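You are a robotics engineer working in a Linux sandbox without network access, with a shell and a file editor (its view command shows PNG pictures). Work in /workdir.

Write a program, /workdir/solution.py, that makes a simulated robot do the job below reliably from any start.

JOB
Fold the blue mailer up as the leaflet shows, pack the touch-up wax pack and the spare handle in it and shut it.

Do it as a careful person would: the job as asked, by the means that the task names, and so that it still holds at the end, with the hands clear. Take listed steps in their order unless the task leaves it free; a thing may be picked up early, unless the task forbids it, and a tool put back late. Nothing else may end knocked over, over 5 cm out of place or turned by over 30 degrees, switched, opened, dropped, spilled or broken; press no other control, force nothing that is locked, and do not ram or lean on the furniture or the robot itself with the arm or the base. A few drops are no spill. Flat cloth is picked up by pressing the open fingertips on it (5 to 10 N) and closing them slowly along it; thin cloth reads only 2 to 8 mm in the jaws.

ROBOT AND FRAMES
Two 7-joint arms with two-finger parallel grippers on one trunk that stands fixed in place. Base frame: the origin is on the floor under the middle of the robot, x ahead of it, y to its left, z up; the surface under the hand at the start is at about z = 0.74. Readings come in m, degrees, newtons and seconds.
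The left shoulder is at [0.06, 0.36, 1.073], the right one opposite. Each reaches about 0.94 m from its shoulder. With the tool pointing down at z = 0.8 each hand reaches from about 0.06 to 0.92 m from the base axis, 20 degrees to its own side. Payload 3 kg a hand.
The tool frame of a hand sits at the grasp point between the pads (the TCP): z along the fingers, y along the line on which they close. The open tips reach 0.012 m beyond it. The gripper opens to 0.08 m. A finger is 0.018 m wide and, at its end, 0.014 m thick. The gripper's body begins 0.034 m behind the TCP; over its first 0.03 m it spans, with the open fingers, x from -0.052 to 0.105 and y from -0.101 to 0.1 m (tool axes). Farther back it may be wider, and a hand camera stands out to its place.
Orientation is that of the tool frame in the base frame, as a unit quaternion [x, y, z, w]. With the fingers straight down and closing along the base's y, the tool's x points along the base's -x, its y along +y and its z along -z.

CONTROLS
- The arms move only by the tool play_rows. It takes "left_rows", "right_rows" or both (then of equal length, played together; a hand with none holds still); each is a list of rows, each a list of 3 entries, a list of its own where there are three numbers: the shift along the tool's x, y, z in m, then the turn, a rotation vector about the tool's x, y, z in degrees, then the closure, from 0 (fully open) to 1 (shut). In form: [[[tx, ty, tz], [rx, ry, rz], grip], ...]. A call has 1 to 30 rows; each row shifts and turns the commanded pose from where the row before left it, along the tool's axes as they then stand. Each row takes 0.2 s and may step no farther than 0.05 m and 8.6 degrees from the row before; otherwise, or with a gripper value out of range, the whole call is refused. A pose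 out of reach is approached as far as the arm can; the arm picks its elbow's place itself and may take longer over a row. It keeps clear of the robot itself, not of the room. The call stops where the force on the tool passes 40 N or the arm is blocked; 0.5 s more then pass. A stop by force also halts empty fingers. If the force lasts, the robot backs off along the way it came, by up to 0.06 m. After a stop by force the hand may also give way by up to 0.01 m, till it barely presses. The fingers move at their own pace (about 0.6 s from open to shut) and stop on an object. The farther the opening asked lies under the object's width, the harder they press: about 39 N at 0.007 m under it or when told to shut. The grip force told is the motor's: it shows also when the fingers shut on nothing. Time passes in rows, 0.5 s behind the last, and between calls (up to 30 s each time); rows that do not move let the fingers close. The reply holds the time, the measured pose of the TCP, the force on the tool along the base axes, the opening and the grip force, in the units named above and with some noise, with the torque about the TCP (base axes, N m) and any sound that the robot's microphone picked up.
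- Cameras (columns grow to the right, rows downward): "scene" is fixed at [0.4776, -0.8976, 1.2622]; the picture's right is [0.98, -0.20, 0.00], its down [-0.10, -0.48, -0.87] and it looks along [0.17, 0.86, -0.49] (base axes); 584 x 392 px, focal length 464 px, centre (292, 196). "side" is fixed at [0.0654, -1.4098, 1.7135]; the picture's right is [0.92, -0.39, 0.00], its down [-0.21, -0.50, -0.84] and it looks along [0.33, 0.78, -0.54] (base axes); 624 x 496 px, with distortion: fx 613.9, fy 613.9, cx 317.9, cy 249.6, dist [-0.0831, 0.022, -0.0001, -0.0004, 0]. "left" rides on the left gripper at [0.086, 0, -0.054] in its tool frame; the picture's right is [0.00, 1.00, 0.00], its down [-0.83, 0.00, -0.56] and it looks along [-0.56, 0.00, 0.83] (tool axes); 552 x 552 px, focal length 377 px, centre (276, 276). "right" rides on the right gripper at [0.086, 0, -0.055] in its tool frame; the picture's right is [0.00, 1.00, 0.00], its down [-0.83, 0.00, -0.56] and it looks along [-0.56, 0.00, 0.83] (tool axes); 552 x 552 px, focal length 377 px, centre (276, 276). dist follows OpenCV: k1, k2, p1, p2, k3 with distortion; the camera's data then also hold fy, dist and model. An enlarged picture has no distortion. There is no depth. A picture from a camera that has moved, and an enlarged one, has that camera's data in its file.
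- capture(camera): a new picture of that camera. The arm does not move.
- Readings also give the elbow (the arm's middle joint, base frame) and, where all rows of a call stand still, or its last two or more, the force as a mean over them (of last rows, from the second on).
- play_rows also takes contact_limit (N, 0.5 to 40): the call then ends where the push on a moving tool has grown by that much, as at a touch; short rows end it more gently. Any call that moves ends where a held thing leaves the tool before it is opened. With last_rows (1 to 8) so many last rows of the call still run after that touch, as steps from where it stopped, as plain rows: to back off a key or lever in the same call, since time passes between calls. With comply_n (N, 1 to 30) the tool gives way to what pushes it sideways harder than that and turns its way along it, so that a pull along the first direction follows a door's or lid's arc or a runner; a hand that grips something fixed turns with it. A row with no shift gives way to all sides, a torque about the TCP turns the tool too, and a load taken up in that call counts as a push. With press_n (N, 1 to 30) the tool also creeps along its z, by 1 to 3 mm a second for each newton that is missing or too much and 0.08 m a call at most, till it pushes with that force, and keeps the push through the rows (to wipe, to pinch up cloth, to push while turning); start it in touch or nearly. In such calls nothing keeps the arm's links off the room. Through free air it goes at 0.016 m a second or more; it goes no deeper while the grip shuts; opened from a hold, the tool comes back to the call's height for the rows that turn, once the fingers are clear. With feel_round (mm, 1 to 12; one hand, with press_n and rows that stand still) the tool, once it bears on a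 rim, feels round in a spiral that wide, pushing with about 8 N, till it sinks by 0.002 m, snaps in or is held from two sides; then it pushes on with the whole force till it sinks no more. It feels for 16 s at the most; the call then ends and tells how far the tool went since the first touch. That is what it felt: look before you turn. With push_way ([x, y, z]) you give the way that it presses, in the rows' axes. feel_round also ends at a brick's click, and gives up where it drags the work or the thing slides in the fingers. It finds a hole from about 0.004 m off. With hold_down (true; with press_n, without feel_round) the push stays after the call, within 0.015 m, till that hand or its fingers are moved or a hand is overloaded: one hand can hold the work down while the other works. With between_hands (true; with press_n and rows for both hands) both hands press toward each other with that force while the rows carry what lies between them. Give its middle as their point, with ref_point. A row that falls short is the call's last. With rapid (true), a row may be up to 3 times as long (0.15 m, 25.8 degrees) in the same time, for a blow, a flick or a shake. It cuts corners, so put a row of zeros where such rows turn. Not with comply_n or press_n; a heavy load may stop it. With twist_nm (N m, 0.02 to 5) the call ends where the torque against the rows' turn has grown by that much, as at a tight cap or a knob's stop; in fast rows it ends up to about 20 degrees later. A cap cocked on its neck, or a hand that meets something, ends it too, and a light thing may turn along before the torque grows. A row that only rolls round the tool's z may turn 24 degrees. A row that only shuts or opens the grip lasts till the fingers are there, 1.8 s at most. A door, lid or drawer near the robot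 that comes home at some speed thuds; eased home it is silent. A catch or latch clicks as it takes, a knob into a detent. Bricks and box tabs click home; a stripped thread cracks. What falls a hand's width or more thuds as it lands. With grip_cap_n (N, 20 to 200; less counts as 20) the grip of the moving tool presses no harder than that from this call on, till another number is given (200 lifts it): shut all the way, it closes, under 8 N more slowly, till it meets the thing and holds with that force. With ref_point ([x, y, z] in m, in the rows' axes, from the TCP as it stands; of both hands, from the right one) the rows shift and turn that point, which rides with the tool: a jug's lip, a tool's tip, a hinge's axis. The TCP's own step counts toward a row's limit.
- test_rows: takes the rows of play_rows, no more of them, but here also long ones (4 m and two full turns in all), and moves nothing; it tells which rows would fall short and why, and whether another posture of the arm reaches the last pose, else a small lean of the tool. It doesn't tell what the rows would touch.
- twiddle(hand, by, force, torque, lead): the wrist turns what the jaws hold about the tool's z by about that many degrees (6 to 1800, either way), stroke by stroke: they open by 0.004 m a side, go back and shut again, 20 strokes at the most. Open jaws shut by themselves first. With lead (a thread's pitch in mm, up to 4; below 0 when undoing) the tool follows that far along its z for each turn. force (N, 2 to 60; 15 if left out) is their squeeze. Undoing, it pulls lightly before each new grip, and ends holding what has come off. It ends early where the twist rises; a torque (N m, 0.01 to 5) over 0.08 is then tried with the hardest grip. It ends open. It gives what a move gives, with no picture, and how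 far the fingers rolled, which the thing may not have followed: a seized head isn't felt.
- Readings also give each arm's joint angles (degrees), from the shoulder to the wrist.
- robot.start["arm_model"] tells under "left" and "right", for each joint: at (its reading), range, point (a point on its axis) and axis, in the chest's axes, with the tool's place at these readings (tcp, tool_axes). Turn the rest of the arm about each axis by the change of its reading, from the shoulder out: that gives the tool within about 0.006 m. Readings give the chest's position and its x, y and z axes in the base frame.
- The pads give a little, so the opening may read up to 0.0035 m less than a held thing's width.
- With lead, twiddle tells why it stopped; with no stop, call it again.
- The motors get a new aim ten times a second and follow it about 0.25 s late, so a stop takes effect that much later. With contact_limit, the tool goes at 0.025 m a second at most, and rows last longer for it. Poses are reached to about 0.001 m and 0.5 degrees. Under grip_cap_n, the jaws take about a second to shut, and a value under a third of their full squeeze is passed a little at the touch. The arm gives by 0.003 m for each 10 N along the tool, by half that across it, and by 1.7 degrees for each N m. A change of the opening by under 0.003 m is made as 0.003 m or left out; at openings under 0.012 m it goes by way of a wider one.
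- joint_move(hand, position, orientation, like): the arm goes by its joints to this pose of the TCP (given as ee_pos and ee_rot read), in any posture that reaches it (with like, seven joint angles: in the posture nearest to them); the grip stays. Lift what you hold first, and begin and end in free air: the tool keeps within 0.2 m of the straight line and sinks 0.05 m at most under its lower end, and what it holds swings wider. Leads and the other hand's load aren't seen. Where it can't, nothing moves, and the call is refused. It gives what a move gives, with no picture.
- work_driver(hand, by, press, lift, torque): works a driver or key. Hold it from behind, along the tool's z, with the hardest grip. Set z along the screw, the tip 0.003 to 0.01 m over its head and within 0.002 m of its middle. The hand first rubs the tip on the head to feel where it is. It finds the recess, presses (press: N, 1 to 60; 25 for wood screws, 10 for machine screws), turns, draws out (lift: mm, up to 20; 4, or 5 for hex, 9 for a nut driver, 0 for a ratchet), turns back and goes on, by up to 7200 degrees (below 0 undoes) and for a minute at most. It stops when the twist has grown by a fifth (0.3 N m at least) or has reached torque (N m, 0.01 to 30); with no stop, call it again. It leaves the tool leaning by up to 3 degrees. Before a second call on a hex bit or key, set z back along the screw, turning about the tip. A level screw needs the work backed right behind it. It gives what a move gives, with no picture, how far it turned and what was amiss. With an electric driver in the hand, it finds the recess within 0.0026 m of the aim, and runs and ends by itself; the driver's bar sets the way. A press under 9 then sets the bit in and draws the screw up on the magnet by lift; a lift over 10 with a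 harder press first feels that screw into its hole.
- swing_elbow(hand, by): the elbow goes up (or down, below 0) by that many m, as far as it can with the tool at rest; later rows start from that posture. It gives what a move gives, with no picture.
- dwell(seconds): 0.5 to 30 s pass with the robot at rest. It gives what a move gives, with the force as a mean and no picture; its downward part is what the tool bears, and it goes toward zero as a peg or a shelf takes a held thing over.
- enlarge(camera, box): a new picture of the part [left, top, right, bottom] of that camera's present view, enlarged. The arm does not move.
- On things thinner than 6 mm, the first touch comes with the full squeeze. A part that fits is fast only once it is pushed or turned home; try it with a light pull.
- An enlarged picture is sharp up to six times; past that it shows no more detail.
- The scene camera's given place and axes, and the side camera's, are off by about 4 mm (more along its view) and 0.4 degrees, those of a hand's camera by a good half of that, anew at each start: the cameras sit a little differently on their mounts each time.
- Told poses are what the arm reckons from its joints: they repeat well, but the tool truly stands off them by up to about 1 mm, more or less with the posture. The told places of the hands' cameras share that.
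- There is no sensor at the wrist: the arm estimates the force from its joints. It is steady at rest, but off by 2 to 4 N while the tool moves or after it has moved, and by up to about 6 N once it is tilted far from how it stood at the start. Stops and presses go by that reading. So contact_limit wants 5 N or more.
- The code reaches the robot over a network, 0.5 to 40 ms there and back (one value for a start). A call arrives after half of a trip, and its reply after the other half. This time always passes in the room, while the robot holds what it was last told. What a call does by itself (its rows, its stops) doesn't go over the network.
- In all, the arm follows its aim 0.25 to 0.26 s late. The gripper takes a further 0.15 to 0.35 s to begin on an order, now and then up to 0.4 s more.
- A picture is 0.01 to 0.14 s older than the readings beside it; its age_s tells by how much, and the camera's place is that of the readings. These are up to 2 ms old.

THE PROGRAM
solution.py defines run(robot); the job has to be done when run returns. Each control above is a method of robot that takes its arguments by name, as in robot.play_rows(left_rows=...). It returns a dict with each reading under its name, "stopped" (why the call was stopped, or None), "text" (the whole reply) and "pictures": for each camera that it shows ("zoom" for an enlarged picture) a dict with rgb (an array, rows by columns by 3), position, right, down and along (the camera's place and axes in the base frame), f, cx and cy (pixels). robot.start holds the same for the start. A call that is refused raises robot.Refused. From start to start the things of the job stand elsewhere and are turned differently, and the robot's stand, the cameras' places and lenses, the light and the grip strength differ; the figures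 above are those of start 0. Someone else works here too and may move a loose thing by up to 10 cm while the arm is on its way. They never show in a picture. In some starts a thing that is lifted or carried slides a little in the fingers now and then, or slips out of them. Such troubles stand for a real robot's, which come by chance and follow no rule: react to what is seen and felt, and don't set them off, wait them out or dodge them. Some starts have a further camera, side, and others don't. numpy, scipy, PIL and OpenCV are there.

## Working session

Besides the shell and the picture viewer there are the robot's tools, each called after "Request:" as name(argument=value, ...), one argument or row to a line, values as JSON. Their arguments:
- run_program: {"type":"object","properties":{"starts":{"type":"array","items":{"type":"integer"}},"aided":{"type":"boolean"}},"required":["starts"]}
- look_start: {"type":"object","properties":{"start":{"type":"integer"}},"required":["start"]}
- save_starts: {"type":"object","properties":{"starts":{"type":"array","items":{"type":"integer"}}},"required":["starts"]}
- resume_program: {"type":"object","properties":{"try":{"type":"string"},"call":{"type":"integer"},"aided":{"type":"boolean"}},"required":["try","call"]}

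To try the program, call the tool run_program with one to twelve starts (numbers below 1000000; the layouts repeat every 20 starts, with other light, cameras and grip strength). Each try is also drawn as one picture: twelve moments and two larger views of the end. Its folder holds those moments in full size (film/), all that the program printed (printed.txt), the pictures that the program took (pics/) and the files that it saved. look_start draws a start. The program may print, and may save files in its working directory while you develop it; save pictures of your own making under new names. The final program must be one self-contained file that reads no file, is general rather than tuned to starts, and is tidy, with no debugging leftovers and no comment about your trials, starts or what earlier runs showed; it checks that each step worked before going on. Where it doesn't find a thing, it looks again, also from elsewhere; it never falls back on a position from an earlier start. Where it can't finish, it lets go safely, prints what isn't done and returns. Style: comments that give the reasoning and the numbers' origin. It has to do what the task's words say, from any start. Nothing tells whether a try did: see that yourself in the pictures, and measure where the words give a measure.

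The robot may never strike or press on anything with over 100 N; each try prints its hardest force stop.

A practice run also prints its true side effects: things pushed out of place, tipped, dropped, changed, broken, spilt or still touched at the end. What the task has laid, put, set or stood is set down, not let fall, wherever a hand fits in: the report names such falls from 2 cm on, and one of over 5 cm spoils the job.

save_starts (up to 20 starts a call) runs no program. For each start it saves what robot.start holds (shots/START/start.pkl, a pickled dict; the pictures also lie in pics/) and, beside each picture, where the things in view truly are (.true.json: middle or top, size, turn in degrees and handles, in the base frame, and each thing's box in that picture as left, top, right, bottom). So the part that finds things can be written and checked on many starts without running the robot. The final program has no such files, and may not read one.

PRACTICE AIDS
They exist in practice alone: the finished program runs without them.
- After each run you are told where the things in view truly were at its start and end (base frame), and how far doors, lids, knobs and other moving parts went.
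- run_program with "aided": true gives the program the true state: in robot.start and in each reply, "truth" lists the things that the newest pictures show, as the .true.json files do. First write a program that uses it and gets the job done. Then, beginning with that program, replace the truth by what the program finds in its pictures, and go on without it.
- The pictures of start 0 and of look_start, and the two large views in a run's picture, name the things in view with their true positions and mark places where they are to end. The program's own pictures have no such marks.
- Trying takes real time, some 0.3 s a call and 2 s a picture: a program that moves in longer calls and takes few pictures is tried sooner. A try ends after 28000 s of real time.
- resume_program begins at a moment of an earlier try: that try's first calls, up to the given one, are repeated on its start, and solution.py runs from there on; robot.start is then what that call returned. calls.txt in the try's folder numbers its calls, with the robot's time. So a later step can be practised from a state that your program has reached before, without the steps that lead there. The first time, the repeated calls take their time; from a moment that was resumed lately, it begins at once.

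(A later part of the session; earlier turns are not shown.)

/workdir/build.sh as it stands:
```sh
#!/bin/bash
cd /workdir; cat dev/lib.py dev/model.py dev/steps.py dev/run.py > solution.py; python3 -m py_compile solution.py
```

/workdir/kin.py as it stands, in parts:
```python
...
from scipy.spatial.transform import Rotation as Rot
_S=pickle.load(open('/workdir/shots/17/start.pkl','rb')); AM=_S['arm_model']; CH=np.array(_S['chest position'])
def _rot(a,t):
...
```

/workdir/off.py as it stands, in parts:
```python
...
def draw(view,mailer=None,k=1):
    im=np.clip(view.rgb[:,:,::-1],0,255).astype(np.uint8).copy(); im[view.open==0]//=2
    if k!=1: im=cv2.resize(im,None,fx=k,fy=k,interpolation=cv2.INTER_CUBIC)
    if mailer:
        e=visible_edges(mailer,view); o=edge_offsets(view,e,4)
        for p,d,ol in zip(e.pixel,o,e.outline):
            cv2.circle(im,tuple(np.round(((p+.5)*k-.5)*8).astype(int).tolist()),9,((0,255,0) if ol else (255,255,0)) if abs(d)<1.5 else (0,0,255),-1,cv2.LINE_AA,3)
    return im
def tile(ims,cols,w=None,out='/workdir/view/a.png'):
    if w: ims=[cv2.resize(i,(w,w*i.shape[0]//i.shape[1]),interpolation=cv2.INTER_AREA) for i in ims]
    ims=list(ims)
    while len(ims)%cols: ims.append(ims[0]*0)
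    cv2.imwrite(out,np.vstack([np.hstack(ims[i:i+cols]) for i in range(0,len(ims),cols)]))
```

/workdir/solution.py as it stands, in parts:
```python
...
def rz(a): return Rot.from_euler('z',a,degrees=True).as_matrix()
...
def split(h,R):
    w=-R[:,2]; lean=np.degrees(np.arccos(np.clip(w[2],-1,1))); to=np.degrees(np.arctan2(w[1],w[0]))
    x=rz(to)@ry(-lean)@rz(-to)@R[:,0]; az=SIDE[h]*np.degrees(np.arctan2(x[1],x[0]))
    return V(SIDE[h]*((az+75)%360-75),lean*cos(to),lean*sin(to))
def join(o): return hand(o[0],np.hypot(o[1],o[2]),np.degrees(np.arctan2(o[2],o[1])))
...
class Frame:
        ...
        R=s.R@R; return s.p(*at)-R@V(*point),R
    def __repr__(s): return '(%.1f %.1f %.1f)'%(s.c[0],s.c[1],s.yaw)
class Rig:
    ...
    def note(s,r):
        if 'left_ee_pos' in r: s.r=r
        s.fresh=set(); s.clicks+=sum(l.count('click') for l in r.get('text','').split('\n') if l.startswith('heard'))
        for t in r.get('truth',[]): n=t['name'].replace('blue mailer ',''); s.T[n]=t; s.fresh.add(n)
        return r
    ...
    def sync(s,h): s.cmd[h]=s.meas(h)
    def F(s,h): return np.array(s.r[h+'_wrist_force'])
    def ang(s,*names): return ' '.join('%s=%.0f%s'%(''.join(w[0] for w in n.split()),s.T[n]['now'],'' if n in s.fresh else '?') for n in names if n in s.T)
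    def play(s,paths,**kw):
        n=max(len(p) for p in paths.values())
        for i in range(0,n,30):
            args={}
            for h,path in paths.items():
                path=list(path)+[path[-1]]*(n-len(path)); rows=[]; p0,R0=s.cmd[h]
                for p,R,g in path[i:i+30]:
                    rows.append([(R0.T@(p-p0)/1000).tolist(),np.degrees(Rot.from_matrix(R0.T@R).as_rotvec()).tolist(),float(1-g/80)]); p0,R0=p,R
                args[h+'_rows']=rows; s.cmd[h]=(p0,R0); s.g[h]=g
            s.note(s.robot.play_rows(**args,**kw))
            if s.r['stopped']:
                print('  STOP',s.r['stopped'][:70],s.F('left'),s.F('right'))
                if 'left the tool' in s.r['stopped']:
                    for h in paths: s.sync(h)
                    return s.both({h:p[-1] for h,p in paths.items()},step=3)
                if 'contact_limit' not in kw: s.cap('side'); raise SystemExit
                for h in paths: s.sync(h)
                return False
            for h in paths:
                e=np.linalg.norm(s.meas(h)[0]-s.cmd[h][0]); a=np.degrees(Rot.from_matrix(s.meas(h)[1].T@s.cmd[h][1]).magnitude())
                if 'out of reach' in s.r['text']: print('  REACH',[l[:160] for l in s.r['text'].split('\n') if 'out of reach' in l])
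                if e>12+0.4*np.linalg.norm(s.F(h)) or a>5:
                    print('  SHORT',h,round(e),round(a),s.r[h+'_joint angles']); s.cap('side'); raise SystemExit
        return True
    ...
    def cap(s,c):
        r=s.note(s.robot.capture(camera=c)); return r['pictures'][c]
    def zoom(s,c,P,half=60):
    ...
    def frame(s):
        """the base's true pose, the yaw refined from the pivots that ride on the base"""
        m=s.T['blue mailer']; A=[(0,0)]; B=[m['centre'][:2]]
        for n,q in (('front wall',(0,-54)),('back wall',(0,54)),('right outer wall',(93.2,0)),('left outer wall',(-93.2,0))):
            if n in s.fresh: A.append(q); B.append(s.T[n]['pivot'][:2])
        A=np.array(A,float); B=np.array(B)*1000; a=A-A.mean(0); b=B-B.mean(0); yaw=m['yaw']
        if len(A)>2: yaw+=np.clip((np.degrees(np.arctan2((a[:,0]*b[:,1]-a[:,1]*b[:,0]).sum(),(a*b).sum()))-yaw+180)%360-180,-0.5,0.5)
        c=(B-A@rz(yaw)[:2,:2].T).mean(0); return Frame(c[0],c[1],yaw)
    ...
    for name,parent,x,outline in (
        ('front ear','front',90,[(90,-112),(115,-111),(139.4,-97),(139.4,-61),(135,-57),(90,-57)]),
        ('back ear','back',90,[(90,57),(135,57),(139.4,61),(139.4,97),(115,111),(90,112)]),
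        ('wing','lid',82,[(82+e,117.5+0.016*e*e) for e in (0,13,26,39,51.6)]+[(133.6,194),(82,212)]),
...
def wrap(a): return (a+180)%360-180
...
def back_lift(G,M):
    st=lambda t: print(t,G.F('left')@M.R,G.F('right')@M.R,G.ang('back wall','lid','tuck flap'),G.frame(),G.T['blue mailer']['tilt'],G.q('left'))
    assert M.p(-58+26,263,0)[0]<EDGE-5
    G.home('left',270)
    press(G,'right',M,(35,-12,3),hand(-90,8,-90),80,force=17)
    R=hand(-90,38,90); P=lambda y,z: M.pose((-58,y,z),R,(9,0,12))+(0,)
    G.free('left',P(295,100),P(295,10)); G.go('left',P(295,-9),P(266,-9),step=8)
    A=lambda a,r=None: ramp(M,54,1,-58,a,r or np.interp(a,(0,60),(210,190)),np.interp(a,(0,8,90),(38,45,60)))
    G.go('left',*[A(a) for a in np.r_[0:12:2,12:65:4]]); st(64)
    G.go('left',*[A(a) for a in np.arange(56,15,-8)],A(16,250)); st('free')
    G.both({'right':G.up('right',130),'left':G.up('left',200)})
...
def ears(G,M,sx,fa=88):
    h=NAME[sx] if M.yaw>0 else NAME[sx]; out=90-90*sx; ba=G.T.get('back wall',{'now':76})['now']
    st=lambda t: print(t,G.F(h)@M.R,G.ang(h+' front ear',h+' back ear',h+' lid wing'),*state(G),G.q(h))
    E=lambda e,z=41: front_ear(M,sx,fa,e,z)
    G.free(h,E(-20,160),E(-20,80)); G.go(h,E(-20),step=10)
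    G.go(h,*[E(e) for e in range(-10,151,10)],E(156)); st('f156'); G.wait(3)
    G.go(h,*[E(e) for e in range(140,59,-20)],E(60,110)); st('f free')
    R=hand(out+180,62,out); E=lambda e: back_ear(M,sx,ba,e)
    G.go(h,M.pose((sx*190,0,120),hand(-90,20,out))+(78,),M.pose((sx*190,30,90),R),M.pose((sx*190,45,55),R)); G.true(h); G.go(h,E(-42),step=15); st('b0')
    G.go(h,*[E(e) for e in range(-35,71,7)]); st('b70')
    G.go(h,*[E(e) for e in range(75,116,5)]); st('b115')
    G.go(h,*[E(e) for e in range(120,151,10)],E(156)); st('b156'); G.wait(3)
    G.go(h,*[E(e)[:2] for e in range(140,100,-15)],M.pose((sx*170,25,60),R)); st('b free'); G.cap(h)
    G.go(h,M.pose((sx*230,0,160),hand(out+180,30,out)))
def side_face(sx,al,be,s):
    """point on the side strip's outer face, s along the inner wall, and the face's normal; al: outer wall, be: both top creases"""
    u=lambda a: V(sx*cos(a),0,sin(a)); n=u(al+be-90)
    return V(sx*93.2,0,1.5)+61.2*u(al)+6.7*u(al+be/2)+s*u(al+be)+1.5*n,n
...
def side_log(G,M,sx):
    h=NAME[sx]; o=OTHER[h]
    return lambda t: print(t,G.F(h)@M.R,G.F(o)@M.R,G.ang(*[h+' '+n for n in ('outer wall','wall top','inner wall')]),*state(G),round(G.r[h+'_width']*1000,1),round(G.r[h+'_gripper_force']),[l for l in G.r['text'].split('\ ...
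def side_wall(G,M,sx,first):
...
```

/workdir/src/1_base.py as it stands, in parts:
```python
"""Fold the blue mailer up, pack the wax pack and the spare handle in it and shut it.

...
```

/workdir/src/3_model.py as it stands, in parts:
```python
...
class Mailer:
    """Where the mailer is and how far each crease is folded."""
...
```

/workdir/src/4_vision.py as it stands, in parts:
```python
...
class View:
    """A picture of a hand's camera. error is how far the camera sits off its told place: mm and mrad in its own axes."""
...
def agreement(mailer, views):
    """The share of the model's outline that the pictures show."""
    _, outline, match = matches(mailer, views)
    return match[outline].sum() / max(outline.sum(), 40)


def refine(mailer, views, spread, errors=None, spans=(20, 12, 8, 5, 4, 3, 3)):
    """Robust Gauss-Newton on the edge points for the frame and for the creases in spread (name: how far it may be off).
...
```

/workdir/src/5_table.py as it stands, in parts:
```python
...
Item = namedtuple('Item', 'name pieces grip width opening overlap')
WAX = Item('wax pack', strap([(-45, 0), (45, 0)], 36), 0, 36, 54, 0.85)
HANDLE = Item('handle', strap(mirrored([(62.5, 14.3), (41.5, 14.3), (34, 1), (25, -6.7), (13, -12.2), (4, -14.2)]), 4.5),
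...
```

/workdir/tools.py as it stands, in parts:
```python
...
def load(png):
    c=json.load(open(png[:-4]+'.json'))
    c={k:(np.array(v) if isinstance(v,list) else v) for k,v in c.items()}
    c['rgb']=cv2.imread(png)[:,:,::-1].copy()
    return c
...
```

```bash
cd /workdir && cat > dev/tail.py <<'EOF'

# ======================================================================== development only
import pickle, time, base64, zlib, traceback, builtins
np.set_printoptions(precision=1, suppress=True, linewidth=220)
_log = open('log.txt', 'w')
def log(*a):
    _log.write(' '.join(str(x) for x in a) + '\n'); _log.flush()
def print(*a):
    builtins.print(*a); log('PRINT', *a)
def _short(n):
    if isinstance(n, str): return {'front': 'F', 'back': 'B', 'lid': 'L', 'tuck': 'T'}[n]
    return {'front ear': 'fe', 'back ear': 'be', 'wing': 'w', 'outer': 'o', 'top': 't', 'inner': 'i'}[n[0]] + '+-'[n[1] < 0]
def _true_name(n):
    if isinstance(n, str): return {'front': 'front wall', 'back': 'back wall', 'lid': 'lid', 'tuck': 'tuck flap'}[n]
    return ('right ' if n[1] > 0 else 'left ') + {'wing': 'lid wing', 'outer': 'outer wall', 'top': 'wall top', 'inner': 'inner wall'}.get(n[0], n[0])
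class _Proxy:
    def __init__(s, robot):
        s._r, s.start, s.Refused, s.n, s.T, s.fresh, s.t = robot, robot.start, robot.Refused, _OPT.get('call', 0), {}, set(), 0
        s.shots, s.peak = [], 0
        s._note(robot.start)
    def _note(s, r):
        s.t = r.get('t', s.t)
        if 'truth' in r: s.fresh = set()
        for t in r.get('truth', []):
            n = t['name'].replace('blue mailer ', ''); s.T[n] = dict(t, t=s.t); s.fresh.add(n)
        for h in SIDE:
            if h + '_wrist_force' in r: s.peak = max(s.peak, np.linalg.norm(r[h + '_wrist_force']))
    def __getattr__(s, name):
        def call(**kw):
            try: r = getattr(s._r, name)(**kw)
            except s.Refused as e:
                s.n += 1; log('  REFUSED', name, str(e)[:200]); raise
            s.n += 1; s._note(r)
            if r.get('stopped'): log('  STOP #%d' % s.n, r['stopped'][:90], np.array(r['left_wrist_force']), np.array(r['right_wrist_force']))
            for l in r['text'].split('\n'):
                if l.startswith('heard') or 'out of reach' in l: log('  #%d' % s.n, l[:170])
            return r
        return call
def _true_frame(P):
    m = P.T.get('blue mailer')
    if not m: return None
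    A = [(0, 0)]; B = [m['centre'][:2]]
    for n, q in (('front wall', (0, -54)), ('back wall', (0, 54)), ('right outer wall', (93.2, 0)), ('left outer wall', (-93.2, 0))):
        if n in P.T and abs(P.T[n]['t'] - m['t']) < 0.5: A.append(q); B.append(P.T[n]['pivot'][:2])
    A = np.array(A, float); B = np.array(B) * 1000; a = A - A.mean(0); b = B - B.mean(0); yaw = m['yaw']
    if len(A) > 2: yaw += np.clip(wrap(np.degrees(np.arctan2((a[:, 0] * b[:, 1] - a[:, 1] * b[:, 0]).sum(), (a * b).sum())) - yaw), -0.5, 0.5)
    return Frame(*(B - A @ rz(yaw)[:2, :2].T).mean(0), yaw)
Frame.__repr__ = lambda f: '(%.1f %.1f %.1f)' % (f.c[0], f.c[1], f.yaw)
def _describe(job, m):
    P = job.robot; T = _true_frame(P); s = repr(m.frame)
    if T: s += ' err[%.1f %.1f %.1f%s]' % (*((m.frame.c - T.c) @ T.R)[:2], wrap(m.frame.yaw - T.yaw), '' if P.t - P.T['blue mailer']['t'] < 2 else '?')
    for n, a in m.angles.items():
        t = P.T.get(_true_name(n)); s += ' %s%.0f' % (_short(n), a)
        if t and P.t - t['t'] < 2 and abs(t['now'] - a) > 2.5: s += '(%.0f)' % t['now']
    return s
def _state(job):
    d = {k: v for k, v in vars(job).items() if k not in ('robot', 'arms')}
    def plain(v):
        if isinstance(v, Frame): return ('Frame', v.c[0], v.c[1], v.yaw)
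        if isinstance(v, Mailer): return ('Mailer', plain(v.frame), v.angles)
        if isinstance(v, Pose): return ('Pose', *v)
        if isinstance(v, dict): return {k: plain(x) for k, x in v.items()}
        return v
    return plain({'job': d, 'arms': {k: v for k, v in vars(job.arms).items() if k not in ('robot', 'reading')}})
def _revive(v):
    if isinstance(v, tuple) and v and isinstance(v[0], str):
        if v[0] == 'Frame': return Frame(*v[1:])
        if v[0] == 'Mailer': return Mailer(_revive(v[1]), v[2])
        if v[0] == 'Pose': return Pose(*v[1:])
    if isinstance(v, dict): return {k: _revive(x) for k, x in v.items()}
    return v
def _wrap(cls, name):
    def deco(f):
        old = getattr(cls, name); setattr(cls, name, lambda *a, **k: f(old, *a, **k))
    return deco
@_wrap(Job, 'shoot')
def _(old, job, h):
    v = old(job, h); r = dict(job.arms.reading); r.pop('truth', None); r.pop('arm_model', None)
    r['pictures'] = {h: {k: x for k, x in r['pictures'][h].items() if k != 'rgb'}}
    v.k = len(job.robot.shots)
    job.robot.shots.append(dict(h=h, call=job.robot.n, reading=r, error=job.errors[h].copy(), truth=dict(job.robot.T), t=job.robot.t,
                                prior=job.mailer and (job.mailer.frame.c[0], job.mailer.frame.c[1], job.mailer.frame.yaw, dict(job.mailer.angles))))
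    return v
@_wrap(Job, 'track')
def _(old, job, views, *a, **k):
    t0 = time.process_time(); m = old(job, views, *a, **k)
    for v in views: job.robot.shots[v.k]['fit'] = (m.frame.c[0], m.frame.c[1], m.frame.yaw, dict(m.angles))
    log('  v%s %.2f %.0fs' % (','.join(str(v.k) for v in views), agreement(m, views), time.process_time() - t0), _describe(job, m)); return m
_fit_item = fit_item
def fit_item(item, guess, views, *a, **k):
    f, o = _fit_item(item, guess, views, *a, **k); t = _P.T.get({'handle': 'spare handle', 'wax pack': 'touch-up wax pack'}[item.name])
    log('  v%s' % ','.join(str(v.k) for v in views), item.name, f, '%.2f' % o, t and (t['centre'], t['yaw']) or ''); return f, o
@_wrap(Job, 'survey')
def _(old, job):
    try: old(job)
    finally: log('  edge', job.edge, job.errors, job.mailer and _describe(job, job.mailer))
class _Enough(BaseException): pass
_states = {}
@_wrap(Job, 'attempt')
def _(old, job, what, *a, **k):
    P = job.robot; i = _count[0]; _count[0] += 1
    if i < _OPT.get('step', 0): return
    if i == _OPT.get('step', 0) and 'state' in _OPT:
        st = _revive(pickle.loads(zlib.decompress(base64.b64decode(_OPT['state']))))
        vars(job).update(st['job']); vars(job.arms).update(st['arms'])
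    _states[i] = (P.n, _state(job))
    log('== %d %s  #%d t=%.0f peak=%.0f' % (i, what, P.n, P.t, P.peak)); P.peak = 0
    if i >= _OPT.get('until', 99): raise _Enough
    if i in _OPT.get('hooks', {}): exec(_OPT['hooks'][i])
    return old(job, what, *a, **k)
_count = [0]
_run = run
def run(robot):
    global _P
    _P = _Proxy(robot)
    try: _run(_P)
    except _Enough: pass
    except Exception: log(traceback.format_exc())
    finally:
        log('END #%d t=%.0f peak=%.0f cpu=%.0f' % (_P.n, _P.t, _P.peak, time.process_time()))
        pickle.dump(_states, open('states.pkl', 'wb')); pickle.dump(_P.shots, open('shots.pkl', 'wb'))
EOF
cat > build.py <<'EOF'
#!/usr/bin/env python3
"""build.py [final] [until=N] [from=RUN:STEP] [hook=STEP:code]"""
import sys,glob,pickle,zlib,base64,py_compile
src=''.join(open(f).read() for f in sorted(glob.glob('/workdir/src/[1-8]_*.py')))
if 'final' not in sys.argv:
    opt={}
    for a in sys.argv[1:]:
        k,v=a.split('=',1)
        if k=='until': opt['until']=int(v)
        if k=='hook': s,c=v.split(':',1); opt.setdefault('hooks',{})[int(s)]=c
        if k=='from':
            r,s=v.split(':'); d=glob.glob('/workdir/runs/%03d_*'%int(r))[0]
            n,st=pickle.load(open(d+'/states.pkl','rb'))[int(s)]
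            opt.update(step=int(s),call=n,state=base64.b64encode(zlib.compress(pickle.dumps(st))).decode())
            print('resume',d.split('/')[-1],'call',n)
    src+='\n_OPT = %r\n'%opt+open('/workdir/dev/tail.py').read()
open('/workdir/solution.py','w').write(src); py_compile.compile('/workdir/solution.py',doraise=True)
EOF
chmod +x build.py; mv build.sh dev/old_build.sh
cat >> off.py <<'EOF'
def rundir(r=None): return sorted(glob.glob('/workdir/runs/*'))[-1] if r is None else glob.glob('/workdir/runs/%03d_*'%r)[0]
def shots(r=None):
    d=rundir(r); S=pickle.load(open(d+'/shots.pkl','rb'))
    fs=[f for f in sorted(glob.glob(d+'/pics/*.png'),key=lambda f:int(os.path.basename(f).split('_')[0])) if '/000_' not in f and f[-8:-4] in('left','ight')]
    for s,f in zip(S,fs[len(fs)-len(S):]): s['file']=f
    return S
def view(s,error=None):
    r=dict(s['reading']); h=s['h']; r['pictures']={h:dict(r['pictures'][h],rgb=cv2.imread(s['file'])[:,:,::-1].copy())}
    return View(h,r,s['error'] if error is None else error)
def model(t): return t and Mailer(Frame(*t[:3]),t[3])
Frame.__repr__=lambda f:'(%.1f %.1f %.1f)'%(f.c[0],f.c[1],f.yaw)
EOF
cat > v.py <<'EOF'
#!/usr/bin/env python3
"""v.py RUN cols width k1 k2 a-b ... : views with the fit drawn in (RUN - = last)"""
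from off import *
r=None if sys.argv[1]=='-' else int(sys.argv[1]); S=shots(r); ks=[]
for a in sys.argv[4:]:
    if a=='raw': continue
    ks+=list(range(int(a.split('-')[0]),int(a.split('-')[-1])+1))
ims=[]
for k in ks:
    if k>=len(S): continue
    s=S[k]; w=int(sys.argv[3])
    im=cv2.imread(s['file']) if 'raw' in sys.argv else draw(view(s),model(s.get('fit') or s['prior']),2 if w>600 else 1)
    im=cv2.resize(im,(w,w),interpolation=cv2.INTER_AREA); cv2.putText(im,'%d %s'%(k,s['h'][0]),(4,18),0,0.6,(0,255,255),2); ims.append(im)
tile(ims,int(sys.argv[2]))
EOF
chmod +x v.py
cat > L <<'EOF'
#!/bin/bash
# L [run] [lines]: log of a run
if [ -z "$1" ] || [ "$1" = - ]; then d=$(ls -d /workdir/runs/* | tail -1); else d=$(ls -d /workdir/runs/$(printf %03d $1)_*); fi
echo $d; cut -c1-230 $d/log.txt | tail -${2:-90}
EOF
chmod +x L
./build.py until=4 && echo ok
```

```text
ok
```

Request:
run_program(
  starts=[19],
  aided=true,
)

```text
start 19: the program ran to its end; ended at 182 s after 104 calls; force stops 0; side effects: none; picture: runs/042_start19/film.png
truly, at the start (base frame, m): blue mailer middle [0.681, -0.153, 0.741], turned 5.0 degrees; touch-up wax pack middle [0.759, -0.361, 0.749], turned -13.0 degrees; blue mailer inside top [0.681, -0.149, 0.743], turned 5.0 degrees; spare handle middle [0.811, 0.333, 0.749], turned 105.0 degrees; blue mailer tuck flap middle [0.658, 0.093, 0.741], turned to -0.0 degrees (shut 90.0, open 0.0); blue mailer lid middle [0.665, 0.014, 0.741], turned to -0.0 degrees (shut 90.0, open 0.0); blue mailer left front ear middle [0.576, -0.246, 0.741], turned to -0.0 degrees (shut 90.0, open 0.0); blue mailer right lid wing middle [0.769, 0.024, 0.741], turned to 0.0 degrees (shut 90.0, open 0.0); blue mailer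 left lid wing middle [0.561, 0.004, 0.741], turned to 0.0 degrees (shut 90.0, open 0.0); blue mailer left wall top middle [0.524, -0.168, 0.741], turned to -0.0 degrees (shut 90.0, open 0.0); blue mailer left inner wall middle [0.491, -0.171, 0.741], turned to -0.0 degrees (shut 90.0, open 0.0); blue mailer front wall middle [0.689, -0.237, 0.741], turned to 0.0 degrees (shut 90.0, open 0.0); blue mailer left outer wall middle [0.558, -0.164, 0.741], turned to -0.0 degrees (shut 90.0, open 0.0); blue mailer back wall middle [0.673, -0.068, 0.741], turned to -0.0 degrees (shut 90.0, open 0.0); blue mailer right back ear middle [0.786, -0.059, 0.741], turned to 0.0 degrees (shut 90.0, open 0.0); blue mailer left back ear middle [0.56, -0.081, 0.741], turned to 0.0 degrees (shut 90.0, open 0.0)
truly, at the end (base frame, m): blue mailer middle [0.528, -0.058, 0.742], turned 3.0 degrees; touch-up wax pack middle [0.782, -0.438, 0.749], turned -2.0 degrees; blue mailer inside top [0.528, -0.054, 0.743], turned 3.0 degrees; spare handle middle [0.785, 0.412, 0.749], turned -177.0 degrees; blue mailer left front ear middle [0.418, -0.126, 0.77], turned to 0.0 degrees (shut 90.0, open 0.0); blue mailer front wall middle [0.531, -0.12, 0.771], turned to 75.7 degrees (shut 90.0, open 0.0); blue mailer tuck flap middle [0.514, 0.188, 0.742], turned to 0.0 degrees (shut 90.0, open 0.0); blue mailer lid middle [0.519, 0.109, 0.742], turned to 0.0 degrees (shut 90.0, open 0.0); blue mailer left lid wing middle [0.414, 0.103, 0.742], turned to 0.0 degrees (shut 90.0, open 0.0); blue mailer right front ear middle [0.645, -0.113, 0.77], turned to -0.0 degrees (shut 90.0, open 0.0); blue mailer left outer wall middle [0.404, -0.065, 0.741], turned to -1.1 degrees (shut 90.0, open 0.0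); blue mailer right lid wing middle [0.623, 0.115, 0.742], turned to 0.1 degrees (shut 90.0, open 0.0); blue mailer left wall top middle [0.37, -0.067, 0.74], turned to 0.0 degrees (shut 90.0, open 0.0); blue mailer back wall middle [0.523, 0.026, 0.741], turned to -0.0 degrees (shut 90.0, open 0.0); blue mailer left back ear middle [0.41, 0.018, 0.742], turned to 0.0 degrees (shut 90.0, open 0.0); blue mailer left inner wall middle [0.337, -0.069, 0.74], turned to -0.0 degrees (shut 90.0, open 0.0)
truly, parts that move: blue mailer tuck flap turns from 90 (shut) to 0 (open) degrees: -0 at the start, -0 to -0 on the way, 0 at the end; blue mailer lid turns from 90 (shut) to 0 (open) degrees: -0 at the start, -0 to -0 on the way, 0 at the end; blue mailer left front ear turns from 90 (shut) to 0 (open) degrees: -0 at the start, -0 to -0 on the way, 0 at the end; blue mailer right lid wing turns from 90 (shut) to 0 (open) degrees: 0 at the start, 0 to 0.1 on the way, 0.1 at the end; blue mailer left lid wing turns from 90 (shut) to 0 (open) degrees: 0 at the start, 0 to 0 on the way, 0 at the end; blue mailer left wall top turns from 90 (shut) to 0 (open) degrees: -0 at the start, -0 to -0 on the way, 0 at the end; blue mailer left inner wall turns from 90 (shut) to 0 (open) degrees: -0 at the start, -0 to -0 on the way, -0 at the end; blue mailer front wall turns from 90 (shut) to 0 (open) degrees: 0 at the start, 0 to 134.1 on the way, 75.7 at the end
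setting the wax pack aside: the jaws missed the wax pack
```

```bash
cd /workdir && ./L
```

```text
/workdir/runs/042_start19
== 0 finding the blank  #0 t=0 peak=0
  v0,1,2,3,4,5 wax pack (759.8 -359.1 167.0) 0.76 ([0.759, -0.361, 0.749], -13.0)
  v0,1,2,3,4,5 handle (811.6 335.0 105.0) 0.82 ([0.811, 0.333, 0.749], 105.0)
  edge 487.93136759788115 {'left': array([-0.7,  2.5,  3.7,  1. ,  2.7,  0.6]), 'right': array([-1.7,  0. , -0.9, -1.3,  0.8,  4. ])} (681.1 -150.7 5.5) err[0.3 2.1 0.0]
== 1 setting the wax pack aside  #12 t=18 peak=2
  v6,7,8,9 wax pack (759.6 -357.9 167.3) 0.91 ([0.759, -0.361, 0.749], -13.0)
  v10 wax pack (760.2 -360.2 167.2) 0.97 ([0.759, -0.361, 0.749], -13.0)
PRINT setting the wax pack aside: the jaws missed the wax pack
  v11,12,13,14 wax pack (850.3 -363.4 165.5) 0.93 ([0.85, -0.366, 0.749], -14.0)
  v15 wax pack (850.6 -365.4 166.4) 0.97 ([0.85, -0.366, 0.749], -14.0)
== 2 setting the handle aside  #45 t=79 peak=2
  v16 handle (812.3 332.9 103.5) 0.84 ([0.811, 0.333, 0.749], 105.0)
  v17 handle (811.5 333.2 103.2) 0.83 ([0.811, 0.333, 0.749], 105.0)
== 3 folding the front wall  #58 t=96 peak=2
  v18,19 0.96 0s (680.9 -150.7 5.5) err[0.1 2.0 -0.0]
  v22,23 0.95 0s (526.2 -57.5 3.5) err[-0.4 2.4 0.2]
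  v24 0.96 0s (526.5 -57.8 3.6) err[-0.4 2.1 0.2]
  v25,26 0.94 0s (527.3 -56.4 3.1) err[-0.6 1.6 0.0] F75
== 4 starting the back wall  #104 t=182 peak=16
END #104 t=182 peak=0 cpu=7
```

```bash
cd /workdir && ./build.py from=42:4
```

```text
resume 042_start19 call 104
```

Request:
resume_program(
  try="042_start19",
  call=104,
  aided=true,
)

```text
start 19: the program ran to its end; ended at 353 s after 104 calls; force stops 0; side effects: none; picture: runs/043_start19/film.png
truly, at the start (base frame, m): blue mailer middle [0.681, -0.153, 0.741], turned 5.0 degrees; touch-up wax pack middle [0.759, -0.361, 0.749], turned -13.0 degrees; blue mailer inside top [0.681, -0.149, 0.743], turned 5.0 degrees; spare handle middle [0.811, 0.333, 0.749], turned 105.0 degrees; blue mailer tuck flap middle [0.658, 0.093, 0.741], turned to -0.0 degrees (shut 90.0, open 0.0); blue mailer lid middle [0.665, 0.014, 0.741], turned to -0.0 degrees (shut 90.0, open 0.0); blue mailer left front ear middle [0.576, -0.246, 0.741], turned to -0.0 degrees (shut 90.0, open 0.0); blue mailer right lid wing middle [0.769, 0.024, 0.741], turned to 0.0 degrees (shut 90.0, open 0.0); blue mailer left lid wing middle [0.561, 0.004, 0.741], turned to 0.0 degrees (shut 90.0, open 0.0); blue mailer left wall top middle [0.524, -0.168, 0.741], turned to -0.0 degrees (shut 90.0, open 0.0); blue mailer left inner wall middle [0.491, -0.171, 0.741], turned to -0.0 degrees (shut 90.0, open 0.0); blue mailer front wall middle [0.689, -0.237, 0.741], turned to 0.0 degrees (shut 90.0, open 0.0); blue mailer left outer wall middle [0.558, -0.164, 0.741], turned to -0.0 degrees (shut 90.0, open 0.0); blue mailer back wall middle [0.673, -0.068, 0.741], turned to -0.0 degrees (shut 90.0,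 open 0.0); blue mailer right back ear middle [0.786, -0.059, 0.741], turned to 0.0 degrees (shut 90.0, open 0.0); blue mailer left back ear middle [0.56, -0.081, 0.741], turned to 0.0 degrees (shut 90.0, open 0.0)
truly, at the end (base frame, m): blue mailer middle [0.531, -0.053, 0.76], turned 3.0 degrees; touch-up wax pack middle [0.782, -0.438, 0.749], turned -2.0 degrees; blue mailer inside top [0.53, -0.049, 0.76], turned 3.0 degrees; spare handle middle [0.785, 0.412, 0.749], turned -177.0 degrees; blue mailer left front ear middle [0.419, -0.107, 0.808], turned to 0.0 degrees (shut 90.0, open 0.0); blue mailer front wall middle [0.533, -0.101, 0.809], turned to 75.1 degrees (shut 90.0, open 0.0); blue mailer left wall top middle [0.373, -0.062, 0.759], turned to 0.0 degrees (shut 90.0, open 0.0); blue mailer left outer wall middle [0.407, -0.06, 0.759], turned to -1.1 degrees (shut 90.0, open 0.0); blue mailer left inner wall middle [0.34, -0.064, 0.758], turned to -0.0 degrees (shut 90.0, open 0.0); blue mailer left lid wing middle [0.418, 0.106, 0.742], turned to 0.0 degrees (shut 90.0, open 0.0); blue mailer left back ear middle [0.413, 0.021, 0.741], turned to -0.0 degrees (shut 90.0, open 0.0); blue mailer lid middle [0.522, 0.111, 0.743], turned to 1.0 degrees (shut 90.0, open 0.0); blue mailer tuck flap middle [0.518, 0.19, 0.744], turned to 1.3 degrees (shut 90.0, open 0.0); blue mailer right front ear middle [0.647, -0.095, 0.808], turned to -0.0 degrees (shut 90.0, open 0.0); blue mailer back wall middle [0.526, 0.028, 0.742], turned to 20.3 degrees (shut 90.0, open 0.0); blue mailer right lid wing middle [0.626, 0.117, 0.743], turned to 0.1 degrees (shut 90.0, open 0.0)
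truly, parts that move: blue mailer tuck flap turns from 90 (shut) to 0 (open) degrees: -0 at the start, -0 to 1.4 on the way, 1.3 at the end; blue mailer lid turns from 90 (shut) to 0 (open) degrees: -0 at the start, -0 to 1.9 on the way, 1 at the end; blue mailer left front ear turns from 90 (shut) to 0 (open) degrees: -0 at the start, -0 to -0 on the way, 0 at the end; blue mailer right lid wing turns from 90 (shut) to 0 (open) degrees: 0 at the start, 0 to 0.1 on the way, 0.1 at the end; blue mailer left lid wing turns from 90 (shut) to 0 (open) degrees: 0 at the start, 0 to 0 on the way, 0 at the end; blue mailer left wall top turns from 90 (shut) to 0 (open) degrees: -0 at the start, -0 to -0 on the way, 0 at the end; blue mailer left inner wall turns from 90 (shut) to 0 (open) degrees: -0 at the start, -0 to -0 on the way, -0 at the end; blue mailer front wall turns from 90 (shut) to 0 (open) degrees: 0 at the start, 0 to 134.1 on the way, 75.1 at the end
starting the back wall: it stands at -0 degrees only
starting the back wall: it stands at 0 degrees only
starting the back wall: it stands at -0 degrees only
Not done: starting the back wall, folding the back wall, turning the box to the robot, folding the left front ear, folding the left back ear, folding the right front ear, folding the right back ear, raising the right side wall, rolling the right side wall in, raising the left side wall, rolling the left side wall in, folding the left wing, folding the right wing, folding the tuck flap, packing the wax pack, packing the handle, shutting the lid
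```

```bash
cd /workdir && ./L - 120
```

```text
/workdir/runs/043_start19
== 4 starting the back wall  #104 t=182 peak=1
  v0,1 0.94 0s (527.5 -56.1 3.1) err[-0.4 1.9 0.0] F75
  v2 0.95 0s (527.5 -56.1 3.1) err[-0.4 1.9 -0.0] F74
  v3,4 0.56 1s (527.7 -55.8 3.0) err[-0.6 -0.7 0.1] F74 L1 B0(18)
  v3,4 0.22 1s (523.7 -80.8 2.4) err[-5.9 -25.5 -0.5] F66(76) L-0 B6(18)
  v5,6 0.65 1s (528.3 -55.7 3.1) err[0.0 -0.7 0.1] F63(76) L2 B-0(18)
PRINT starting the back wall: it stands at -0 degrees only
  v7,8 0.54 0s (527.8 -55.6 3.0) err[-0.5 -0.5 0.1] F64(76) L1 B1(18)
  v7,8 0.54 0s (527.8 -55.6 3.0) err[-0.5 -0.5 0.1] F64(76) L1 B1(18)
  v9,10 0.65 0s (528.1 -55.8 3.1) err[-0.2 -0.8 0.1] F63(76) L0 B1(18)
  v11 0.93 0s (529.3 -54.7 3.2) err[0.2 3.1 -0.1] F71(76) L0 B19
  v12,13 0.56 0s (528.9 -54.8 3.1) err[-0.6 -0.7 0.1] F71(76) L2 B-0(20)
  v12,13 0.19 1s (523.9 -79.9 3.0) err[-6.9 -25.5 0.0] F63(76) L3 B3(20)
  v14,15 0.65 1s (529.5 -54.9 3.1) err[-0.1 -0.8 0.1] F63(76) L2 B0(20)
PRINT starting the back wall: it stands at 0 degrees only
  v16,17 0.54 0s (529.0 -55.2 3.0) err[-0.6 -1.1 0.1] F63(76) L1 B1(20)
  v16,17 0.54 0s (529.0 -55.2 3.0) err[-0.6 -1.1 0.1] F63(76) L1 B1(20)
  v18,19 0.65 0s (529.7 -54.9 3.1) err[0.2 -0.8 0.2] F63(76) L1 B1(20)
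  v20 0.88 0s (530.2 -54.8 3.0) err[0.3 2.2 -0.1] F70(76) L-1 B20
  v21,22 0.56 1s (530.0 -54.4 2.9) err[-0.6 -1.0 0.1] F70(75) L1 B0(20)
  v21,22 0.19 1s (542.7 -77.0 7.9) err[11.0 -24.2 5.0] F66(75) L4(1) B3(20)
  v23,24 0.64 1s (530.5 -54.6 3.0) err[-0.1 -1.3 0.1] F62(75) L2 B-0(20)
PRINT starting the back wall: it stands at -0 degrees only
PRINT Not done: starting the back wall, folding the back wall, turning the box to the robot, folding the left front ear, folding the left back ear, folding the right front ear, folding the right back ear, raising the right side wa
END #208 t=353 peak=20 cpu=8
```

```bash
cd /workdir && ./v.py - 3 420 0 1 2 3 4 11 && grep -n "def run" -A25 runs/027_start19/solution.py | cut -c1-200; cat runs/027_start19/log.txt | head -40 | cut -c1-200; grep -n "def lift_back" -A22 runs/027_start19/solution.py | cut -c1-220
```

```text
251:def run(robot):
252-    G=Rig(robot); G.cap('side'); M=G.frame()
253-    back_lift(G,M); G.cap('side'); M=G.frame(); G.home('left',270)
254-    B=Frame(EDGE+215,-100,10); k=(35,0)
255-    clamp(G,'right',M,k); carry(G,'right',M,B,k); unclamp(G,'right'); G.cap('side'); M=G.frame()
256-    back_wall(G,M); G.home('left',180); G.cap('side'); M=G.frame()
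257-    G.go('right',M.pose((-120,-170,180),hand(-90)),M.pose((35,-120,180),hand(0)))
258-    E=Frame(640,0,-90)
259-    clamp(G,'right',M,k); carry(G,'right',M,E,k); unclamp(G,'right'); G.cap('side'); M=G.frame()
260-    clamp(G,'right',M,(62,25)); ears(G,M,-1); G.cap('side')
  drift left [ 1.8 -0.3 -1. ]
press 8.5 [-5.8 -1.7 16.9] -0.4 [25, 37, 5, 120, 12, 20, -76]
64 [ 1.2  0.2 -1.9] [-5.7 -1.9 17.6] bw=52 l=16 tf=4 (530.0 -58.8 3.3) 0 [4, 5, 19, 146, 92, 46, 36]
free [ 0.5 -0.9 -1.4] [-4.8 -1.9 16.1] bw=20 l=4 tf=1 (530.0 -58.8 3.3) 0 [-5, 16, 8, 148, 80, 45, 23]
clamp 0.0029 [0.7 0.  0.3] (530.0 -56.8 3.3) fw=78
carried (705.0 -100.0 10.0) (705.0 -100.8 9.8) 11 [-0.7  1.5 -0.2] [9, 53, 10, 82, -10, 47, -167]
  drift right [0.8 1.2 1.1]
press 8.5 [-6.2 -4.1 20.5] 0.9 [33, 30, -5, 133, 8, 17, 11]
under [ 1.  -0.4 -1.1] [-6.2 -2.3 19.8] bw=18 l=3 tf=1 low=-0 lbe=0 (705.2 -101.3 9.8) 0 [-11, 38, 26, 118, 70, 30, 44]
88 [ 0.8  0.7 -1. ] [-6.5 -2.2 20.5] bw=78 l=13 tf=1 low=-0 lbe=0 (706.0 -102.1 9.8) 0 [-2, 36, 35, 105, 77, 30, 55]
slid [ 0.8  1.8 -0.9] [-6.  -2.7 20.5] bw=81 l=4 tf=1 low=-0 lbe=0 (706.0 -102.9 9.4) 0 [-1, 56, 34, 96, 83, 28, 37]
130 [ 1.   2.7 -2.4] [-4.6 -1.7 20.1] bw=124 l=4 tf=1 low=-1 lbe=0 (706.5 -104.6 8.9) 0 [14, 54, 24, 91, 68, 21, 61]
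140 [-0.4  2.6 -1. ] [-3.8 -2.1 19.9] bw=134 l=5 tf=1 low=-0 lbe=-0 (707.0 -105.0 8.6) 0 [19, 54, 19, 89, 63, 21, 70]
146 [1.6 4.1 0.4] [-2.2 -3.4 19.1] bw=137 l=5 tf=1 low=-0 lbe=-2 (707.6 -107.7 8.1) 0 [22, 54, 16, 88, 60, 21, 74]
held [2.1 3.2 0. ] [-2.  -3.3 18.9] bw=137 l=5 tf=1 low=-0 lbe=-4 (707.6 -107.7 8.1) 0 [22, 54, 16, 88, 60, 21, 74]
free [ 1.7 -1.7 -1.4] [-1.6 -3.9 18. ] bw=78 l=4 tf=1 low=0 lbe=-1 (707.6 -107.3 7.9) 0 [-12, 55, 38, 103, 86, 36, 28]
clamp 0.0029 [1.  0.1 1.3] (708.0 -107.6 8.4) fw=90
carried (640.0 0.0 -90.0) (638.8 -0.2 -89.8) 0 [1.6 0.9 0.8] [43, 37, -11, 111, 12, 33, -66]
clamp 0.0029 [1.  0.4 2.1] (637.8 -2.4 -89.6) fw=90
f90 [-0.3 -2.  -1.4] [0.7 1.  1.9] lfe=80 lbe=-1 fw=89 bw=70 l=3? llw=0 (639.2 -3.6 -90.8) 0 [7, 36, 17, 116, -9, 28, 28]
f145 [-1.5  0.5  0.2] [ 0.7 -0.3  1.5] lfe=134 lbe=-1 fw=90 bw=70 l=3? llw=0 (637.2 -2.4 -89.6) 0 [9, 37, 16, 114, -9, 28, 30]
f free [ 0.4  0.5 -0.8] [0.5 0.2 2.3] lfe=76 lbe=-1 fw=90 bw=70 l=3? llw=0 (637.2 -2.4 -89.6) 0 [3, 24, 20, 122, -5, 32, 25]
b0 [-0.4  1.7 -1.8] [0.2 0.9 1.4] lfe=76 lbe=2 fw=90 bw=70 l=3? llw=0 (637.2 -2.4 -89.6) 0 [-23, 64, 37, 89, 51, 51, 48]
b90 [-6.9  1.6  5.6] [ 7.4 -2.1  1.8] lfe=76 lbe=71 fw=90 bw=91 l=3? llw=18 (639.2 -7.2 -91.5) 0 [-22, 58, 38, 100, 54, 41, 45]
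b145 [-2.7 -0.3  3.4] [ 4.4 -0.5  3.4] lfe=76 lbe=115 fw=90 bw=82 l=3? llw=81 (641.0 -7.2 -92.5) 0 [-19, 58, 38, 101, 54, 37, 46]
b free [ 1.1  0.6 -1.7] [ 0.7 -0.4  0.2] lfe=76 lbe=65 fw=90 bw=78 l=3? llw=45 (637.2 -2.6 -89.6) 0 [-32, 54, 38, 104, 54, 52, 41]
```

View /workdir/view/a.png

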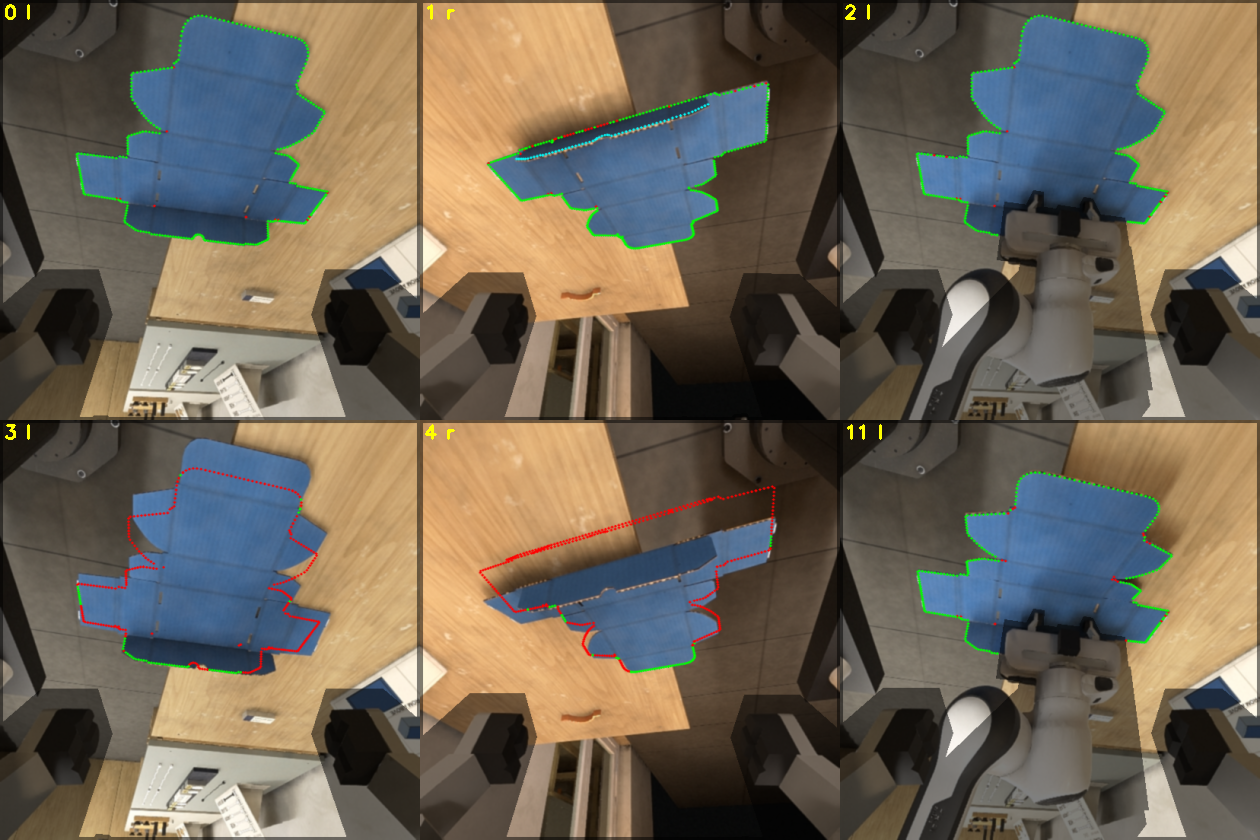

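```bash
cd /workdir && cat >> off.py <<'EOF'
def true_frame(T):
    m=T['blue mailer']; A=[(0,0)]; B=[m['centre'][:2]]
    for n,q in (('front wall',(0,-54)),('back wall',(0,54)),('right outer wall',(93.2,0)),('left outer wall',(-93.2,0))):
        if n in T and abs(T[n]['t']-m['t'])<0.5: A.append(q); B.append(T[n]['pivot'][:2])
    A=np.array(A,float); B=np.array(B)*1000; a=A-A.mean(0); b=B-B.mean(0); yaw=m['yaw']
    if len(A)>2: yaw+=np.clip(wrap(np.degrees(np.arctan2((a[:,0]*b[:,1]-a[:,1]*b[:,0]).sum(),(a*b).sum()))-yaw),-0.5,0.5)
    return Frame(*(B-A@rz(yaw)[:2,:2].T).mean(0),yaw)
EOF
python3 -c "
from off import *
S=shots(42)
T=S[3]['truth']
for n in T: print(n,T[n].get('centre'),T[n].get('pivot'),T[n].get('yaw'))
E=S[20]['error'],S[21]['error']
E={S[20]['h']:E[0],S[21]['h']:E[1]}
for k in list(range(6))+list(range(18,25)):
    s=S[k]; t=true_frame(s['truth']); o=[]
    for e in (np.zeros(6),E[s['h']]):
        v=view(s,e); m=refine(Mailer(t,{}),[v],{},spans=(8,5,4,3,3)); o.append('%s %.2f %.2f'%((m.frame.c-t.c)[:2],m.frame.yaw-t.yaw,agreement(m,[v])))
    print(k,s['h'],t,*o,sep=' | ')
"; ./v.py 42 3 420 0-5
```

```text
blue mailer [0.681, -0.153, 0.741] None 5.0
touch-up wax pack [0.759, -0.361, 0.749] None -13.0
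inside None None 5.0
spare handle [0.811, 0.333, 0.749] None 105.0
tuck flap [0.658, 0.093, 0.741] [0.66, 0.066, 0.741] None
lid [0.665, 0.014, 0.741] [0.67, -0.038, 0.741] None
left front ear [0.576, -0.246, 0.741] [0.6, -0.246, 0.741] None
right lid wing [0.769, 0.024, 0.741] [0.747, 0.02, 0.741] None
left lid wing [0.561, 0.004, 0.741] [0.584, 0.005, 0.741] None
left wall top [0.524, -0.168, 0.741] [0.527, -0.167, 0.741] None
left inner wall [0.491, -0.171, 0.741] [0.521, -0.168, 0.741] None
front wall [0.689, -0.237, 0.741] [0.686, -0.206, 0.741] None
left outer wall [0.558, -0.164, 0.741] [0.588, -0.162, 0.741] None
back wall [0.673, -0.068, 0.741] [0.676, -0.099, 0.741] None
right back ear [0.786, -0.059, 0.741] [0.762, -0.059, 0.741] None
left back ear [0.56, -0.081, 0.741] [0.583, -0.076, 0.741] None
right front ear [0.802, -0.225, 0.741] [0.779, -0.229, 0.741] None
0 | left | (680.9 -152.8 5.5) | [-3.2  3.6] -0.13 0.99 | [0.  2.5] -0.16 0.94
1 | right | (680.9 -152.8 5.5) | [2.1 3.9] -0.11 0.98 | [0.5 1.9] 0.07 0.98
2 | left | (680.9 -152.8 5.5) | [0.8 7.5] -0.04 0.96 | [-0.2  2.3] -0.06 0.96
3 | right | (680.9 -152.8 5.5) | [-2.7  3.6] -0.18 0.96 | [-0.1  2.2] 0.00 0.96
4 | left | (681.0 -152.8 5.5) | [3.9 5.2] 0.05 0.96 | [0.1 2.2] 0.03 0.97
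5 | right | (681.0 -152.8 5.5) | [-2.8  1.5] -0.12 0.96 | [0.3 2. ] 0.12 0.96
18 | left | (680.9 -152.8 5.5) | [0.6 7.2] -0.02 0.96 | [-0.1  2.2] -0.06 0.96
19 | right | (680.9 -152.8 5.5) | [-2.4  3.4] -0.25 0.96 | [-0.1  1.9] -0.03 0.96
20 | left | (680.9 -152.8 5.5) | [ 4.8 -0.8] 0.91 0.39 | [0.2 1.6] 0.09 0.95
21 | right | (680.9 -152.8 5.5) | [-2.2  1.5] 0.13 0.87 | [-0.8  1.6] 0.21 0.86
22 | left | (526.8 -59.9 3.4) | [0.1 7.2] 0.11 0.94 | [-0.7  2.2] 0.07 0.94
23 | right | (526.8 -59.9 3.4) | [-2.7  4. ] 0.04 0.95 | [-0.6  2.5] 0.24 0.96
24 | right | (527.0 -59.8 3.3) | [-2.7  3.6] 0.04 0.95 | [-0.5  2. ] 0.23 0.96
```

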